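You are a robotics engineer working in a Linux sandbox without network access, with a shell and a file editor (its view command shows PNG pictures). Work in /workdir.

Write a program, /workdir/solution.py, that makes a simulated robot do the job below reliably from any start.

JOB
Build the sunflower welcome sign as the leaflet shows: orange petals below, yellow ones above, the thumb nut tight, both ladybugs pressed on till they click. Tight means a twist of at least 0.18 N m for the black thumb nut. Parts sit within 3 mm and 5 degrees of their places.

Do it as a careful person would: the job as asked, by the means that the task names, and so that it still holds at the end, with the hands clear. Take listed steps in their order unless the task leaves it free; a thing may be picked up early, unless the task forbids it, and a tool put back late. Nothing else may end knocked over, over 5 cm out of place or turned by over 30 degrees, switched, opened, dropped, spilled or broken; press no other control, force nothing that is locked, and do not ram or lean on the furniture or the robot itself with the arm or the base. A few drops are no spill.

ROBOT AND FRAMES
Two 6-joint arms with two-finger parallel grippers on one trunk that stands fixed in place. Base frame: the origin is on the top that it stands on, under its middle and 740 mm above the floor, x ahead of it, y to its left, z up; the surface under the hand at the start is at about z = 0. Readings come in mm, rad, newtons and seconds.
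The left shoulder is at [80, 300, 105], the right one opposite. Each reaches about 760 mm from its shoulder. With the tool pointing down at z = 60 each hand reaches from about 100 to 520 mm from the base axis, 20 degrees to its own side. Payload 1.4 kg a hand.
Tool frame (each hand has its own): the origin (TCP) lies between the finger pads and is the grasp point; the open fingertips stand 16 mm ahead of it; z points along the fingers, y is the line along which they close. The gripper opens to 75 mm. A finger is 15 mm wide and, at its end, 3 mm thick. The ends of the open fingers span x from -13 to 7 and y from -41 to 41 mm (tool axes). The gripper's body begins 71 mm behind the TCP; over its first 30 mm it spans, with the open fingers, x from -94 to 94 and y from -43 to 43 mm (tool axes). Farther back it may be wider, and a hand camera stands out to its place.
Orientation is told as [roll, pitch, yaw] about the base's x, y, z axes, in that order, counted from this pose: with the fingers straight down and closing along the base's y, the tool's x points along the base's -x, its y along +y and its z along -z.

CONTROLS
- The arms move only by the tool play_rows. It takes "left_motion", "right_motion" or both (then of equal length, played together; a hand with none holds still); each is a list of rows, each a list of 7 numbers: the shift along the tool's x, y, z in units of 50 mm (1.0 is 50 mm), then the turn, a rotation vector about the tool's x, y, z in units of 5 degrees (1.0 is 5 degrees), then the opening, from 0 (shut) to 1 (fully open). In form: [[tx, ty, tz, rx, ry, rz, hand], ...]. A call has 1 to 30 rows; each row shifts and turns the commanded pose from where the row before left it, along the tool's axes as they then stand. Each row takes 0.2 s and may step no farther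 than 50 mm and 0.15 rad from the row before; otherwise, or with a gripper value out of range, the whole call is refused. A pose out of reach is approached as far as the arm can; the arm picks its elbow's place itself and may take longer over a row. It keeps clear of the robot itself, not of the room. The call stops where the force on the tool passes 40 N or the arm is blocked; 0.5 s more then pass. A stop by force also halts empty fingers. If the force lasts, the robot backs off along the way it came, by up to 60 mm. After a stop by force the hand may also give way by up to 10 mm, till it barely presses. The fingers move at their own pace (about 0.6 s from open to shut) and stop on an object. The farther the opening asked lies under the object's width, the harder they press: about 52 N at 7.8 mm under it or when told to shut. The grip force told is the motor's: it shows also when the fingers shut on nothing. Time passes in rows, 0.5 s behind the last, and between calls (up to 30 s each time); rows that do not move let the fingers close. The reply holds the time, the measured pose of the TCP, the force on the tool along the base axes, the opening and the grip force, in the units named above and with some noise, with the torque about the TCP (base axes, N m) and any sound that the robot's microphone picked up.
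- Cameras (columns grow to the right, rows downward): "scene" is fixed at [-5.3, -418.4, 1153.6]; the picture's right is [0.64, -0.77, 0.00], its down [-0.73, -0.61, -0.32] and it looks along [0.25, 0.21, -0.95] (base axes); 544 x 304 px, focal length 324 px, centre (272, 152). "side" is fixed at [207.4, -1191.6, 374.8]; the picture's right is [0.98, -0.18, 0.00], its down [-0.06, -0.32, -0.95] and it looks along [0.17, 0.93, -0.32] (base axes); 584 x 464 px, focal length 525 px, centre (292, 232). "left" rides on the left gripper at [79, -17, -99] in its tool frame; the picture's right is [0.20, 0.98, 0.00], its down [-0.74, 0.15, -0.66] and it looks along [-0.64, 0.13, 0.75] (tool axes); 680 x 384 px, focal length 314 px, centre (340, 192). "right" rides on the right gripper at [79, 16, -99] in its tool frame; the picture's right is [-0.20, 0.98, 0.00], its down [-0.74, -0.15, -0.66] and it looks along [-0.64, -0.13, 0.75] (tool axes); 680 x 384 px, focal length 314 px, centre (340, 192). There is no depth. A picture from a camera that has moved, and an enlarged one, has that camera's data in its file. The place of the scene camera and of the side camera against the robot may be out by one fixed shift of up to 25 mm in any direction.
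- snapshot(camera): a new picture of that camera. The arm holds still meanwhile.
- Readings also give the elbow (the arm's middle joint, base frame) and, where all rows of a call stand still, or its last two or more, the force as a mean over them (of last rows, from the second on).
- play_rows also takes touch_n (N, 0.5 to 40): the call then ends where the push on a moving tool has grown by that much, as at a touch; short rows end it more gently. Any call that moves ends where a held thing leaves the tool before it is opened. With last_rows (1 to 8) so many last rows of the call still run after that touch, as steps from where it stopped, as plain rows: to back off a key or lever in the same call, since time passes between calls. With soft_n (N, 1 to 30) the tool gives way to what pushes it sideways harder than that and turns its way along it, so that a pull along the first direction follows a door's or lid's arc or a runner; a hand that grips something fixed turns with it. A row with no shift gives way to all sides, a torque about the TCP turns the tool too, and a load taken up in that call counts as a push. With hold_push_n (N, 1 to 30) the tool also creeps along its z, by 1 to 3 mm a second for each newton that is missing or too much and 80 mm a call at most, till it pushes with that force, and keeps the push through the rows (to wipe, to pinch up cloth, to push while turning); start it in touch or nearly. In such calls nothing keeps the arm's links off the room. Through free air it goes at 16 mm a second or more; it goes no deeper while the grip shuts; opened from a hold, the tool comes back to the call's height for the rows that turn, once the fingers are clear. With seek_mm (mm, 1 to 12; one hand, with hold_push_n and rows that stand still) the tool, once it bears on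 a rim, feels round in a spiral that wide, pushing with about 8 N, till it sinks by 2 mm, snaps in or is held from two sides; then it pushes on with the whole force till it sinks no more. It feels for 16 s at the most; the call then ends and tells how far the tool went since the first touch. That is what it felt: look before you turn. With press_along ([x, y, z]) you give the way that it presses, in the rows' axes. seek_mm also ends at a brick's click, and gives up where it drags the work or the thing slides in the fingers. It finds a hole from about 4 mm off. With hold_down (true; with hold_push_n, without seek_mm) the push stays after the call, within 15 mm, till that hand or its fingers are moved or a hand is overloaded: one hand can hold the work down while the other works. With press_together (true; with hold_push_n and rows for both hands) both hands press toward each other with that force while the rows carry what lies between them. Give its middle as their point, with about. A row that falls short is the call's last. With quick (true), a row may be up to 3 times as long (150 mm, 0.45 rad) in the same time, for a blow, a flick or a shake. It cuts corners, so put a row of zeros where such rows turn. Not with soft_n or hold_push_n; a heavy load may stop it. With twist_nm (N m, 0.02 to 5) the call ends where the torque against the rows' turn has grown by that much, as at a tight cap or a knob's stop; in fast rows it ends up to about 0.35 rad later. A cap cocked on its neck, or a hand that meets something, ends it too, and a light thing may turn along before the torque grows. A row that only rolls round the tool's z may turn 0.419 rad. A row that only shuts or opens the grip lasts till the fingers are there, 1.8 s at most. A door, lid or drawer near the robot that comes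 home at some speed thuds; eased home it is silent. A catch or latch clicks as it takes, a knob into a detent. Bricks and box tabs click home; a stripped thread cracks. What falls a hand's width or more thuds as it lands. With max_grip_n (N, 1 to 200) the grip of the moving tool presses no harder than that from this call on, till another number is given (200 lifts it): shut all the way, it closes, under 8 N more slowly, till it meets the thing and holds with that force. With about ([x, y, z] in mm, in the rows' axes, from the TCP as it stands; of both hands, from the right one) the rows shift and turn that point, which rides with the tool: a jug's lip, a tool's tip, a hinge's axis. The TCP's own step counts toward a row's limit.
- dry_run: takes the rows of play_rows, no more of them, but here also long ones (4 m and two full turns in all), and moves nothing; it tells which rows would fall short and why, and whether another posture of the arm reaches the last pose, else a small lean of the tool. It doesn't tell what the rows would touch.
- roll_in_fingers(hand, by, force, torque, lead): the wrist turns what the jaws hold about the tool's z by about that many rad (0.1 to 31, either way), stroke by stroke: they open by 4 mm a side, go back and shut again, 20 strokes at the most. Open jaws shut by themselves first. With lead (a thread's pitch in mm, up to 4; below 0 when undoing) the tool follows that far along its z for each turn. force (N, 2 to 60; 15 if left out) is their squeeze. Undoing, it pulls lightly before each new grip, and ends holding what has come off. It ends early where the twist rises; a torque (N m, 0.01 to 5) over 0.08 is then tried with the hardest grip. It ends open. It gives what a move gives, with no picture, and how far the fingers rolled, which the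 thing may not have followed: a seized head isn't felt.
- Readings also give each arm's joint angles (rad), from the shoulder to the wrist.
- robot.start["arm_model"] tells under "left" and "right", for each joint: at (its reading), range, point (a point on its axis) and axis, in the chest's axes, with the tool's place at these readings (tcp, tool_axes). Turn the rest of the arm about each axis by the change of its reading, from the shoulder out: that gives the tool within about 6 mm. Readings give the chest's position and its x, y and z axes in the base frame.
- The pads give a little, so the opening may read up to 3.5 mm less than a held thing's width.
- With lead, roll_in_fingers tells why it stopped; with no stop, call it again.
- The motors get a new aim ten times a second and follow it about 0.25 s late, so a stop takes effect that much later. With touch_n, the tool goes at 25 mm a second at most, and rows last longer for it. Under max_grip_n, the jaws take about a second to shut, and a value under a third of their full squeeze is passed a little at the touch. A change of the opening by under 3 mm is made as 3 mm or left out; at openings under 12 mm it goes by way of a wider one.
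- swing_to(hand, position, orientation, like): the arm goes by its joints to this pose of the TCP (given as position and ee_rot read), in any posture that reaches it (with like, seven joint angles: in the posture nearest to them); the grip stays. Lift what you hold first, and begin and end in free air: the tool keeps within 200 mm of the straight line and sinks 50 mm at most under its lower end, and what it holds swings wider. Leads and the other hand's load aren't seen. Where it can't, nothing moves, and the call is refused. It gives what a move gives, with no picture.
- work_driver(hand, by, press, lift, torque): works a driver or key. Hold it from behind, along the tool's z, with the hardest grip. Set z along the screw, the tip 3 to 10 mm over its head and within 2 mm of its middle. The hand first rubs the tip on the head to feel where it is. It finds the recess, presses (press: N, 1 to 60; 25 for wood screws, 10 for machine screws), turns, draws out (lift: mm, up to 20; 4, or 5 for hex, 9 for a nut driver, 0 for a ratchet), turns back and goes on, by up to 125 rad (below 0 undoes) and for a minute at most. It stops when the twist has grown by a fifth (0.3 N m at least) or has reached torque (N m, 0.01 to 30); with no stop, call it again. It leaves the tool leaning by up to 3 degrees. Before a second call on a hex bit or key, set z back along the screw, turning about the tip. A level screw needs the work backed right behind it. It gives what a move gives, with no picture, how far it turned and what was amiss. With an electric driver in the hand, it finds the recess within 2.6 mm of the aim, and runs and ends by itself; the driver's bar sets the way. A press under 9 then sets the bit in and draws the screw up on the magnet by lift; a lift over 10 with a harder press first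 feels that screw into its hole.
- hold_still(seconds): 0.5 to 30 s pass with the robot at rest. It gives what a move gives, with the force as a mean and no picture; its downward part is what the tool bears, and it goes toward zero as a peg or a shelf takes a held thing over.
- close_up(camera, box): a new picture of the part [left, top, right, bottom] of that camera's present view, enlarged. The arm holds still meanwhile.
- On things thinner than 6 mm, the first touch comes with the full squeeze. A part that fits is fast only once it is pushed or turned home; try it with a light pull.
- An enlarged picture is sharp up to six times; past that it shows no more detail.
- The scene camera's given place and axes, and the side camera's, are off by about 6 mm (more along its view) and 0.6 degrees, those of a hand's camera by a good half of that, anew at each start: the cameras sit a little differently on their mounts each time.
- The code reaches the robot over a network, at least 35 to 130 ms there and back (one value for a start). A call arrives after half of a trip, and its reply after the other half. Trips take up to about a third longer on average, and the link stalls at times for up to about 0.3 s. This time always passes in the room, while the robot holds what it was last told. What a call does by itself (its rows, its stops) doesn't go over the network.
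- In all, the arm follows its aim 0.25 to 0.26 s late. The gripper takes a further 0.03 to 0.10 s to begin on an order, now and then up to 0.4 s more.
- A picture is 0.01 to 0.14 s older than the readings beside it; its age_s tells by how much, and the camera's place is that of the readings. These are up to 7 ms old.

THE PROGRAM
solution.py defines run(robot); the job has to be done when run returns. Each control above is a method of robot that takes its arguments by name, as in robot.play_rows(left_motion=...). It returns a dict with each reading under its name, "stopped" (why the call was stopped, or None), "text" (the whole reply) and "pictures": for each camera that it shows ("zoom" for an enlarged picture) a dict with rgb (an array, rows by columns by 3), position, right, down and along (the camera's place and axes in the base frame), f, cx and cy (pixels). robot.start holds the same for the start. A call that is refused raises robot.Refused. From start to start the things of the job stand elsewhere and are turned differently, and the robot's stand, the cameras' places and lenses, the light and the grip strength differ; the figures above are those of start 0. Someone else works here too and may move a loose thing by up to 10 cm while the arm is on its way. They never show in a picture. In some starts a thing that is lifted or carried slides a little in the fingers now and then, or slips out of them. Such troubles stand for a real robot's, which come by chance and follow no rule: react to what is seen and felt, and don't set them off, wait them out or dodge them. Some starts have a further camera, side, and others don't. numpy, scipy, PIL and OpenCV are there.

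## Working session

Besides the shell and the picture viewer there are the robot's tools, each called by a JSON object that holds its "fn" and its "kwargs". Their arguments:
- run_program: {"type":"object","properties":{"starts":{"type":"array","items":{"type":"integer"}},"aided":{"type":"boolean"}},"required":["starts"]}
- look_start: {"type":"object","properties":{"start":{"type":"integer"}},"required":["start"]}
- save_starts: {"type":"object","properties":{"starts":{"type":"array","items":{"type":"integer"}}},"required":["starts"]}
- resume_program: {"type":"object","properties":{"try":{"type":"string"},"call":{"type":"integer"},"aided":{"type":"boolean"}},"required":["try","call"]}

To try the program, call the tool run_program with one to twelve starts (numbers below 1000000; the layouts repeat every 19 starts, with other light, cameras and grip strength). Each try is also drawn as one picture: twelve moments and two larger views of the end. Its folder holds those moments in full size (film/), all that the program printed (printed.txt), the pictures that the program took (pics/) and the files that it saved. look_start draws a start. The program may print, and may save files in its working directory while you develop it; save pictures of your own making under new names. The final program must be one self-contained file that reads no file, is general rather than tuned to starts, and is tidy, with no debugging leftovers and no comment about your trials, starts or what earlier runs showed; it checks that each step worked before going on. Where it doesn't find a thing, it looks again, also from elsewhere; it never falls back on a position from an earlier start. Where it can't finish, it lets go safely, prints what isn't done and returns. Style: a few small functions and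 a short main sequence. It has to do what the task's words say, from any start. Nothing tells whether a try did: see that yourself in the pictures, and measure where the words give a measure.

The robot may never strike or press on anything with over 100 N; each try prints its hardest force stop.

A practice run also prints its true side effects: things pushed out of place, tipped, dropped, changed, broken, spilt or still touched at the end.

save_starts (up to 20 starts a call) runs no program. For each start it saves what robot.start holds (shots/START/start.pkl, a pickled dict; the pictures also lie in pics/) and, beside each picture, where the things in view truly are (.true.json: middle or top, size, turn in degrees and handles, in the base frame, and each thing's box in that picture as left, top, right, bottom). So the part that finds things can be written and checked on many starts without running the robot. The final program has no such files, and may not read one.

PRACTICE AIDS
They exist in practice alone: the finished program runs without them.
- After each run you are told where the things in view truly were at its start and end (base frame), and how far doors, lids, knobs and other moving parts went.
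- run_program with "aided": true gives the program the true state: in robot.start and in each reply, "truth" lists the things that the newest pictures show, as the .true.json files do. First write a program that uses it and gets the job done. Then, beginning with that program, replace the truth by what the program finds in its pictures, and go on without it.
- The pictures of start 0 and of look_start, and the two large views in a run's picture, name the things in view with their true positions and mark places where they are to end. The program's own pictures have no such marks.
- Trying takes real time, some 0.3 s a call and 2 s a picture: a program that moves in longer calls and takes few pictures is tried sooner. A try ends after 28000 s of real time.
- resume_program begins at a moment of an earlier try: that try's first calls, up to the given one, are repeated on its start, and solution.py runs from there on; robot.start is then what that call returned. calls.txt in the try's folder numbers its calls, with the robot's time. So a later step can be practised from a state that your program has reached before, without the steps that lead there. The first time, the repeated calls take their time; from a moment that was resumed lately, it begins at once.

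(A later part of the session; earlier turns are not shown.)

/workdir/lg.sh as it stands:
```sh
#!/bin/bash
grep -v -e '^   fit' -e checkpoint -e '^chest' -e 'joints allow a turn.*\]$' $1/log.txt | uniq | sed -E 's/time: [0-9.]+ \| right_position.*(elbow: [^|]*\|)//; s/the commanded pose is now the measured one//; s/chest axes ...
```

```bash
cd /workdir; for s in 4 2 5 13; do ./lg.sh runs/029_start$s 330 | sed -n '1,/board moved/p' | grep -v -e STOP -e BEAR | cut -c1-600; done; grep -h 'torque test' runs/029*/log.txt
```

```text
start 4
thumb nut right cost 0.9 [ 121. -689. -0. 0. 0.] r 393 grip [ 0. 0. 3. 0. 180.] open 43 t 65.4
 width 30.7 grip [ 0. 0. 4. 0. -180.]
 seat [ 307. -256. 72. 0. 151.] grip [ 0. -0. 4. 1. -180.] 0.89 t 106.2
 lined [ 0.3 -0.2 10.5 0.1 0.1 -0.3] 0.81 [ 5. -1. 4. 1. 3. 3.]
 sink [ 0.6 0.3 -0.2 -0. 0.2 -0.1] [-0.1, -0.1, 0.5] 129.9
 down True [ 0.6 0.3 -0.2 -0. 0.2 -0.1] [-0.1, -0.1, 0.5]
 sits 3.0 [-1.3 -0.4 -2.5 -0. -0.6 -0. ] 0.79 185
 stroke False 31 {'twist_nm': 0.12} J6 -1.62 1.61 T [0.03, -0.26, 0.07] nut [ 0.1 0. 72.5] 0.88 [ 308. -312. -0. 0. -89.] 165.4
 stroke False 31 {'twist_nm': 0.12} J6 -1.61 1.61 T [-0.02, 0.04, 0.02] nut [ 0.1 0.1 72. ] 0.89 [ 309. -312. -0. 0. -89.] 196.8
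 stroke False 31 {'twist_nm': 0.12} J6 -1.62 1.61 T [-0.01, -0.13, 0.01] nut [ 0.2 0.1 71.5] 0.88 [ 309. -312. -0. 0. -89.] 228.8
 stroke False 31 {'twist_nm': 0.12} J6 -1.62 1.62 T [-0.02, 0.28, 0.07] nut [ 0.3 -0. 71.1] 0.86 [ 309. -312. -0. 0. -89.] 262.9
 stroke False 31 {'twist_nm': 0.12} J6 -1.61 1.63 T [-0.01, -0.03, 0.1] nut [ 0.4 -0.1 70.5] 0.86 [ 309. -312. -0. 0. -89.] 296.6
 stroke False 31 {'twist_nm': 0.12} J6 -1.62 1.61 T [0.05, -0.13, 0.07] nut [ 0.4 -0. 70.1] 0.92 [ 309. -312. -0. 0. -89.] 329.0
 stroke False 31 {'twist_nm': 0.12} J6 -1.61 1.62 T [-0.07, 0.15, 0.03] nut [ 0.5 0.1 69.6] 0.82 [ 309. -312. -0. 0. -89.] 361.1
 stroke False 31 {'twist_nm': 0.12} J6 -1.61 1.61 T [0.04, -0.13, 0.05] nut [ 0.6 0.2 69.1] 0.87 [ 309. -312. -0. 0. -89.] 395.7
 stroke False 31 {'twist_nm': 0.12} J6 -1.61 1.62 T [-0.02, -0.01, 0.05] nut [ 0.6 0.1 68.6] 0.86 [ 309. -312. -0. 0. -89.] 426.8
 stroke False 31 {'twist_nm': 0.12} J6 -1.61 1.63 T [-0.01, 0.19, 0.02] nut [ 0.6 0.1 68. ] 0.85 [ 309. -312. -0. 0. -89.] 460.1
 stroke True 31 {'twist_nm': 0.12} J6 -1.61 -0.16 T [0.05, 0.01, -0.04] nut [ 0.7 0. 67.4] 0.81 [ 309. -312. -0. 0. -89.] 489.6
down True
 stroke True 31 {'twist_nm': 0.28} J6 -0.37 -0.14 T [0.0, 0.0, -0.08] nut [ 0.4 -0.2 66.5] 0.79 [ 308. -312. -0. 0. -89.] 511.2
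tight True
 torque test [(0.01, 0.16), (0.04, 0.4), (0.07, 0.46), (0.11, 0.6)]
 board moved [-1.3 -2.4 -0. 0. -0. -1.2]
start 2
thumb nut right cost 1.7 [ 472. -555. -0. 0. 0.] r 484 grip [ 1. -0. 4. 11. -30.] open 43 t 65.0
 width 30.8 grip [ 0. -0. 4. 11. -30.]
 seat [ 337. -266. 72. 0. 30.] grip [ 0. 0. 3. 11. -30.] 0.87 t 102.1
 lined [-0.6 0.7 8.4 -0. -0.3 -0.1] 0.89 [-1. -0. 4. -2. -1. -3.]
 sink [ 0.4 1.2 -0.5 0.2 -0.3 -0.2] [0.4, 0.9, 1.7] 123.9
 down True [ 0.4 1.2 -0.5 0.2 -0.3 -0.2] [0.4, 0.9, 1.7]
 sits 1.6 [ 0.5 -0. -1.2 -0.7 -0.4 0. ] 0.87 193
 stroke False 31 {'twist_nm': 0.12} J6 -1.61 1.65 T [0.0, -0.23, 0.03] nut [ 0.1 0. 72.3] 0.81 [ 337. -322. -0. 0. -90.] 157.5
 stroke False 31 {'twist_nm': 0.12} J6 -1.61 1.66 T [-0.03, -0.06, 0.09] nut [ 0.1 0.1 71.8] 0.91 [ 337. -322. -0. 0. -90.] 188.8
 stroke False 31 {'twist_nm': 0.12} J6 -1.61 1.65 T [0.01, -0.21, 0.08] nut [ 0.1 -0.1 71.4] 0.87 [ 337. -321. -0. 0. -90.] 219.3
 stroke False 31 {'twist_nm': 0.12} J6 -1.61 1.65 T [-0.03, -0.1, 0.06] nut [ 0.2 -0.1 70.8] 0.85 [ 337. -321. -0. 0. -90.] 251.8
 stroke False 31 {'twist_nm': 0.12} J6 -1.61 1.65 T [0.04, -0.21, 0.08] nut [ 0.3 -0.1 70.3] 0.84 [ 337. -321. -0. 0. -90.] 283.7
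 stroke False 31 {'twist_nm': 0.12} J6 -1.61 1.65 T [0.07, -0.2, 0.01] nut [ 0.4 -0. 69.9] 0.84 [ 338. -321. -0. 0. -90.] 315.6
 stroke False 31 {'twist_nm': 0.12} J6 -1.61 1.65 T [-0.02, -0.26, 0.07] nut [ 0.6 0.1 69.4] 0.81 [ 338. -321. -0. 0. -90.] 346.7
 stroke False 31 {'twist_nm': 0.12} J6 -1.61 1.66 T [-0.01, -0.25, 0.05] nut [ 0.5 0.2 68.9] 0.86 [ 338. -321. -0. 0. -90.] 378.1
 stroke False 31 {'twist_nm': 0.12} J6 -1.61 1.65 T [0.0, -0.21, 0.05] nut [ 0.6 0.1 68.5] 0.78 [ 338. -321. -0. 0. -91.] 409.0
 stroke False 31 {'twist_nm': 0.12} J6 -1.61 1.67 T [-0.09, -0.2, 0.05] nut [ 0.7 0. 67.9] 0.79 [ 338. -321. -0. 0. -91.] 441.9
 stroke True 31 {'twist_nm': 0.12} J6 -1.61 -0.01 T [-0.1, 0.0, -0.05] nut [ 0.7 0. 67.3] 0.88 [ 339. -321. -0. 0. -91.] 471.5
down True
 stroke True 31 {'twist_nm': 0.28} J6 -0.35 -0.17 T [0.24, 0.25, 0.03] nut [ 0.4 -0.1 66.4] 0.81 [ 338. -321. -0. 0. -91.] 492.1
tight True
 torque test [(0.01, 0.27), (0.01, 0.5), (0.06, 0.62)]
 board moved [-0.7 -1.4 -0. -0. -0. -1.2]
start 5
thumb nut right cost 2.1 [ 522. -519. -0. 0. 0.] r 510 grip [-0. -1. 4. 9. 90.] open 43 t 69.3
 width 30.6 grip [-0. -0. 4. 9. 90.]
 seat [ 293. -267. 72. 0. 33.] grip [-0. -0. 3. 8. 90.] 0.78 t 111.9
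 lined [ 0.9 -0.1 9.6 0. 0.3 -0.1] 0.68 [ 1. 1. 5. 1. -1. 1.]
 sink [-0.6 0.4 -0.8 0.1 0.1 0.1] [0.5, -0.3, 0.5] 134.8
 down True [-0.6 0.4 -0.8 0.1 0.1 0.1] [0.5, -0.3, 0.5]
 sits 1.1 [ 0.3 0.3 -0.7 0.7 0.6 -0.1] 0.83 201
 stroke False 31 {'twist_nm': 0.12} J6 -1.66 1.57 T [-0.04, -0.2, 0.07] nut [-0. -0.1 72.5] 0.85 [ 297. -323. -0. 0. -87.] 165.0
 stroke False 31 {'twist_nm': 0.12} J6 -1.66 1.54 T [0.05, -0.02, 0.03] nut [-0. -0.1 71.9] 0.87 [ 297. -323. -0. 0. -87.] 196.3
 stroke False 31 {'twist_nm': 0.12} J6 -1.66 1.55 T [-0.02, -0.22, 0.06] nut [ 0.1 -0.2 71.5] 0.8 [ 297. -323. -0. 0. -87.] 229.7
 stroke False 31 {'twist_nm': 0.12} J6 -1.66 1.54 T [0.01, -0.25, 0.05] nut [ 0.2 -0.1 71.1] 0.87 [ 297. -323. -0. 0. -87.] 263.5
 stroke False 31 {'twist_nm': 0.12} J6 -1.66 1.54 T [-0.01, -0.23, 0.03] nut [ 0.3 -0.1 70.6] 0.85 [ 297. -323. -0. 0. -87.] 297.1
 stroke False 31 {'twist_nm': 0.12} J6 -1.66 1.54 T [0.05, -0.04, 0.05] nut [ 0.4 -0.1 70.1] 0.87 [ 297. -323. -0. 0. -87.] 330.8
 stroke False 31 {'twist_nm': 0.12} J6 -1.66 1.55 T [0.0, -0.25, 0.04] nut [ 0.5 -0. 69.6] 0.84 [ 297. -323. -0. 0. -87.] 364.1
 stroke False 31 {'twist_nm': 0.12} J6 -1.66 1.56 T [-0.03, -0.28, 0.04] nut [ 0.5 -0. 69. ] 0.92 [ 297. -323. -0. 0. -87.] 398.1
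 stroke False 31 {'twist_nm': 0.12} J6 -1.66 1.57 T [0.0, -0.19, 0.05] nut [ 0.5 -0.1 68.4] 0.89 [ 297. -323. -0. 0. -87.] 431.6
 stroke False 31 {'twist_nm': 0.12} J6 -1.66 1.55 T [0.04, -0.2, 0.1] nut [ 0.6 -0.1 68. ] 0.85 [ 297. -323. -0. 0. -87.] 466.7
 stroke True 31 {'twist_nm': 0.12} J6 -1.66 -0.22 T [-0.1, -0.07, -0.04] nut [ 0.8 0. 67.6] 0.87 [ 298. -322. -0. 0. -87.] 496.6
down True
 stroke True 31 {'twist_nm': 0.28} J6 -0.42 -0.24 T [-0.04, 0.0, 0.11] nut [ 0.4 -0.3 66.6] 0.82 [ 297. -322. -0. 0. -87.] 516.7
tight True
 torque test [(0.01, 0.2), (0.02, 0.61), (0.05, 0.69), (0.1, 0.7), (0.17, 0.64), (0.22, 0.6), (0.26, 0.63), (0.31, 0.69), (0.37, 0.63), (0.42, 0.56), (0.46, 0.67), (0.52, 0.66), (0.57, 0.62), (0.58, 0.91), (0.61, 1.07), (0.67, 0.98), (0.74, 0.81), (0.8, 0.73), (0.86, 0.6), (0.92, 0.48), (0.99, 0.33), (1.04, 0.34), (1.06, 0.61), 
TORQUE TEST the board is not where it was
leaf right cost 4.9 [ 416. -791. 0. 0. 178.] r 606 grip [ -7. 0. 9. 45. 177.] open 57.5 t 586.1
 width 45.8 grip [ -8. 0. 11. 46. 177.]
 ferry [ 453. -373. 0. 0. -105.] grip [ -7. 0. 11. 46. 176.] 0.96 t 619.2
leaf right cost 0.9 [ 453. -373. 0. 0. -105.] r 400 grip [-5. 0. 2. 0. 0.] open 57.5 t 645.5
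 width 46.0 grip [-5. -0. 3. 0. 0.]
Trying again: the board is not where it was
 seat [ 276. -448. 16. 0. -99.] grip [-5. -0. 1. 0. 0.] 0.88 t 695.0
 lined [ 0. 0.3 23.4 -0. -0.3 -0. ] 0.83 [-1. 4. 4. 1. 1. -2.]
 sink [-0.3 0.4 0.3 0.3 -0. -0. ] [1.3, -0.4, -0.5] 723.7
 down True [-0.3 0.4 0.3 0.3 -0. -0. ] [1.3, -0.4, -0.5]
 sits 1.6 [ 0.1 0.7 0.3 0.5 0.7 -0.6] 0.87 389
leaf right cost 7.4 [ 526. -726. 0. 0. -91.] r 631 grip [-10. 0. 8. 46. 0.] open 57.5 t 729.2
 width 45.8 grip [-9. 0. 10. 46. -0.]
 ferry [154. -37. 0. 0. 84.] grip [-7. -0. 9. 46. 2.] 0.92 t 761.9
leaf right cost 8.2 [154. -37. 0. 0. 84.] r 279 grip [-5. 0. 2. 0. 0.] open 57.5 t 792.2
 width 46.0 grip [-4. -0. 3. 0. -0.]
 seat [ 153. -384. 16. 0. -135.] grip [-5. 0. 3. 1. -0.] 0.87 t 822.6
 lined [-0.1 -0.5 22.9 0.1 -0.1 -0.2] 0.84 [ 2. 7. 4. -1. 2. 1.]
 sink [-0.3 0.6 0.4 0. 0.3 0. ] [-0.9, -1.1, 3.5] 857.8
 down True [-0.3 0.6 0.4 0. 0.3 0. ] [-0.9, -1.1, 3.5]
 sits 1.6 [ 0. 0.6 -0.9 -0.5 -0.3 -0.4] 0.87 391
ladybug right cost 0.9 [ 274. -582. -0. 0. 0.] r 354 grip [ 0. 0. 2. 0. -150.] open 34 t 863.4
 width 20.9 grip [ -0. -0. 3. 0. -150.]
 seat [ 277. -448. 27. 0. 123.] grip [ 2. 1. 5. 2. -150.] 0.65 t 894.4
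 lined [ 0.6 -0.5 10.5 -0.1 -0. -0.1] 0.73 [ 0. 6. 4. -2. -0. -1.]
 light 2.6 [-1.7 -2. 5.4 0. -0. 0.1] [1.4, -0.9, 0.6] False
 f8 [-1.4 -2.6 4.8 0. -0. 0.3] [0.4, -0.4, 6.4] False
 HEARD : snap 923.2
 f12 [-0.6 -0.9 -2.9 0.6 -0.6 0.2] [0.8, -1.7, 3.8] True
 end [-0.9 -0.5 -2.4 0.1 -0.4 0. ] [1.0, -0.8, -1.6] True
 sits 0.4 [-0. 0.3 0. 0.5 -0.2 0. ] 0.89 149
ladybug right cost 7.3 [ 541. -428. 0. 0. -0.] r 497 grip [ 1. 1. 3. 16. -120.] open 34 t 932.6
 width 20.9 grip [ 1. 1. 4. 16. -120.]
 seat [ 153. -384. 27. 0. 63.] grip [ 1. 1. 4. 16. -120.] 0.63 t 977.5
Trying again: the ladybug does not show in the fingers
TIME UP
131.961822077 287
start 13
thumb nut right cost 1.4 [ 498. -330. 0. 0. -0.] r 439 grip [ 1. 0. 4. 11. 0.] open 43 t 62.6
 width 30.4 grip [ 0. 0. 5. 11. -0.]
 seat [ 292. -181. 72. 0. 28.] grip [ 1. 0. 4. 11. -0.] 0.93 t 98.1
 lined [-1. -0.1 9.2 -0.2 -0.6 0.1] 0.93 [ 4. 1. 8. -2. 1. 1.]
 sink [ 0.5 -0.9 -1. 0.1 -0.2 -0.2] [-1.9, -0.2, -0.4] 118.6
 down True [ 0.5 -0.9 -1. 0.1 -0.2 -0.2] [-1.9, -0.2, -0.4]
 sits 1.6 [ 0.3 -0.1 -1. -0.1 1.7 0. ] 0.89 195
 stroke False 31 {'twist_nm': 0.12} J6 -1.61 1.64 T [-0.04, 0.01, 0.07] nut [ 0.1 0. 72.1] 0.85 [ 291. -237. -0. 0. -92.] 153.2
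 stroke False 31 {'twist_nm': 0.12} J6 -1.61 1.62 T [0.03, -0.27, 0.05] nut [ 0.1 0.1 71.6] 0.86 [ 291. -237. -0. 0. -92.] 185.9
 stroke False 31 {'twist_nm': 0.12} J6 -1.61 1.63 T [0.11, -0.21, 0.06] nut [ 0.3 0.2 71.4] 0.83 [ 291. -237. -0. 0. -92.] 218.0
 stroke False 31 {'twist_nm': 0.12} J6 -1.61 1.65 T [-0.02, 0.0, 0.05] nut [ 0.2 0.3 70.7] 0.86 [ 291. -238. -0. 0. -92.] 251.9
 stroke False 31 {'twist_nm': 0.12} J6 -1.61 1.62 T [0.08, -0.19, 0.05] nut [ 0.3 0.3 70.2] 0.89 [ 291. -238. -0. 0. -92.] 281.8
 stroke False 31 {'twist_nm': 0.12} J6 -1.61 1.64 T [-0.05, 0.13, 0.02] nut [ 0.4 0.1 69.6] 0.85 [ 291. -238. -0. 0. -92.] 314.8
 stroke False 31 {'twist_nm': 0.12} J6 -1.61 1.64 T [-0.03, 0.11, 0.06] nut [ 0.5 0.2 69.1] 0.83 [ 291. -238. -0. 0. -92.] 346.1
 stroke False 31 {'twist_nm': 0.12} J6 -1.61 1.63 T [0.05, -0.07, 0.06] nut [ 0.5 0.2 68.7] 0.83 [ 291. -238. -0. 0. -92.] 379.6
 stroke False 31 {'twist_nm': 0.12} J6 -1.61 1.65 T [0.01, -0.18, 0.07] nut [ 0.5 0.4 68.3] 0.75 [ 291. -238. -0. 0. -92.] 411.5
 stroke False 31 {'twist_nm': 0.12} J6 -1.61 1.63 T [-0.03, 0.05, 0.07] nut [ 0.5 0.5 67.6] 0.84 [ 291. -238. -0. 0. -92.] 444.3
 stroke True 31 {'twist_nm': 0.12} J6 -1.61 -0.01 T [-0.2, -0.07, -0.06] nut [ 0.5 0.4 67. ] 0.81 [ 291. -238. -0. 0. -92.] 472.2
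down True
 stroke True 31 {'twist_nm': 0.28} J6 -0.35 -0.19 T [-0.02, 0.0, 0.06] nut [ 0.3 0.1 66. ] 0.8 [ 291. -238. -0. 0. -92.] 491.8
tight True
 torque test [(0.01, 0.29), (0.02, 0.54), (0.08, 0.52), (0.11, 0.58), (0.18, 0.51), (0.22, 0.51), (0.27, 0.58), (0.32, 0.59), (0.36, 0.68), (0.4, 0.65), (0.47, 0.52), (0.54, 0.39), (0.6, 0.25), (0.64, 0.34), (0.67, 0.47), (0.7, 0.72), (0.73, 0.88), (0.77, 0.98), (0.83, 0.85), (0.9, 0.71), (0.96, 0.63), (1.02, 0.45), (1.11, 0.18)
TORQUE TEST the board is not where it was
leaf right cost 1.2 [ 248. -648. 0. 0. 143.] r 395 grip [ -5. 0. 2. 0. 180.] open 57.5 t 558.2
 width 46.0 grip [ -6. -0. 4. 0. -180.]
 seat [ 292. -363. 16. 0. -94.] grip [ -6. 0. 3. 1. 180.] 0.91 t 588.6
 lined [ 0.1 -0.4 23.1 0.4 -0.1 0. ] 0.89 [-0. -2. 6. 0. -1. -0.]
 sink [ 0.5 -0.3 11. -0. -0.1 -0. ] [0.8, 0.0, 4.0] 611.7
 sink [ 0.7 0.1 10.8 0.4 -0.2 0. ] [-0.2, -0.5, 3.8] 619.6
 sink [ 0.9 0.1 11. 0.2 -0.3 -0. ] [0.3, 1.0, 4.8] 627.5
 sink [ 0.5 0.3 10.9 0.2 -0.2 0. ] [0.1, 0.7, 4.0] 635.5
 sink [ 0.6 0.7 0.1 0.3 -0. 0.2] [-0.4, 0.4, 0.5] 647.1
 down True [-1. 0.4 0.1 0.3 -0. 0.6] [-0.4, 0.4, 0.5]
 sits 2.2 [-0.1 0.7 0.5 -0.9 -1.3 0.3] 0.97 394
leaf right cost 6.7 [ 456. -751. 0. 0. 39.] r 600 grip [ 1. -2. 6. 45. -38.] open 74 t 652.4
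Trying again: the leaf is not where it was
leaf right cost 4.2 [ 443. -692. 0. 0. 41.] r 548 grip [-7. -1. 7. 25. 25.] open 74 t 665.9
 width 47.2 grip [-7. -1. 7. 25. 25.]
 ferry [ 411. -492. 0. 0. 47.] grip [-3. 0. 8. 25. 14.] 0.95 t 698.6
leaf right cost 9.4 [ 411. -492. 0. 0. 47.] r 400 grip [ -4. -0. 3. 16. 180.] open 57.5 t 722.5
 width 46.0 grip [ -5. 0. 3. 16. 180.]
 seat [ 163. -309. 16. 0. -130.] grip [ -3. -0. 5. 20. 180.] 0.7 t 756.8
 DRY right hand would fall short: row 12 (row 12: the arm would meet the robot's body; short by 4.0 mm and 0.0 rad; no clear posture reaches the last pose from here; it does with the tool turned by [-0.192
Trying again: the robot is in its own way
 ferry [ 122. -90. 0. 0. -161.] grip [ -3. -0. 5. 18. 180.] 0.7 t 756.8
leaf right cost 9.9 [ 122. -90. 0. 0. -161.] r 219 grip [ -4. -0. 3. 9. 180.] open 57.5 t 793.0
 width 46.0 grip [ -6. 0. 3. 8. -180.]
 seat [ 164. -311. 16. 0. -130.] grip [ -6. -0. 3. 9. 180.] 0.98 t 820.5
 lined [-0.1 0.9 24.4 -0.1 -0.2 0.4] 0.99 [ -0. 12. -15. 17. 4. -14.]
 sink [ 0.6 0.5 11.7 -0.3 -1.1 0.9] [0.7, -0.5, 1.9] 854.5
 sink [ 0.7 1. 11.1 -0.1 -1.1 0.8] [1.7, 2.6, 9.0] 865.6
 sink [ 0.7 2. 11.9 -0.4 -1.3 1. ] [0.8, 0.9, 0.2] 873.6
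 sink [ 0.7 0.8 12.7 -0.7 -1.3 0.9] [-0.8, 0.4, 0.2] 881.0
 sink [ 0.5 2. 11.1 -0.4 -1.3 0.6] [1.2, 1.1, 7.8] 892.1
 sink [ 0.2 1.7 12. -0.5 -1.3 0.7] [-0.3, 0.4, 1.1] 900.0
 sink [ 0.8 -0.3 13.6 -0.9 -1.6 0.7] [-0.1, 0.0, -0.4] 907.5
 sink [ 1.2 1.5 15.3 -0.6 -1.9 1.5] [-1.1, -0.9, 0.3] 915.0
 sink [ 0.2 2.6 19.7 -0.6 -1.8 0.8] [0.3, 1.1, 3.3] 922.5
 sink [ 0.3 2.2 21. -0.6 -1.7 1.1] [0.1, -0.3, -0.3] 930.0
 down False [-1.9 3.1 21. -0.5 -1.7 1.4] [0.1, -0.3, -0.3]
Trying again: the leaf does not get right above its place
 ferry [ 472. -265. 0. 0. -80.] grip [ -6. 0. 3. 10. 179.] 0.93 t 949.4
leaf right cost 12.9 [ 472. -265. 0. 0. -80.] r 413 grip [ -5. 0. 2. 0. 180.] open 57.5 t 975.4
 UNSETTLED [-0.07 11.24 -5.14]
Trying again: the hand does not get right above the leaf
leaf right cost 20.6 [ 471. -255. -0. 0. -78.] r 413 grip [ -4. -0. 3. 9. 180.] open 57.5 t 1001.3
 UNSETTLED [-0.43 10.53 -5.9 ]
Trying again: the hand does not get right above the leaf
TIME UP
107.236708623 252
   torque test [(0.01, 0.29), (0.02, 0.54), (0.08, 0.52), (0.11, 0.58), (0.18, 0.51), (0.22, 0.51), (0.27, 0.58), (0.32, 0.59), (0.36, 0.68), (0.4, 0.65), (0.47, 0.52), (0.54, 0.39), (0.6, 0.25), (0.64, 0.34), (0.67, 0.47), (0.7, 0.72), (0.73, 0.88), (0.77, 0.98), (0.83, 0.85), (0.9, 0.71), (0.96, 0.63), (1.02, 0.45), (1.11, 0.18), (1.14, 0.34), (1.18, 0.47), (1.22, 0.55), (1.25, 0.7), (1.3, 0.67), (1.42, 0.05), (1.47, 0.14)]
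   torque test [(0.01, 0.27), (0.01, 0.5), (0.06, 0.62)]
   torque test [(0.01, 0.16), (0.04, 0.4), (0.07, 0.46), (0.11, 0.6)]
   torque test [(0.01, 0.2), (0.02, 0.61), (0.05, 0.69), (0.1, 0.7), (0.17, 0.64), (0.22, 0.6), (0.26, 0.63), (0.31, 0.69), (0.37, 0.63), (0.42, 0.56), (0.46, 0.67), (0.52, 0.66), (0.57, 0.62), (0.58, 0.91), (0.61, 1.07), (0.67, 0.98), (0.74, 0.81), (0.8, 0.73), (0.86, 0.6), (0.92, 0.48), (0.99, 0.33), (1.04, 0.34), (1.06, 0.61), (1.08, 0.88), (1.11, 0.99), (1.16, 0.98), (1.22, 0.94), (1.29, 0.83), (1.39, 0.4), (1.43, 0.47)]
```

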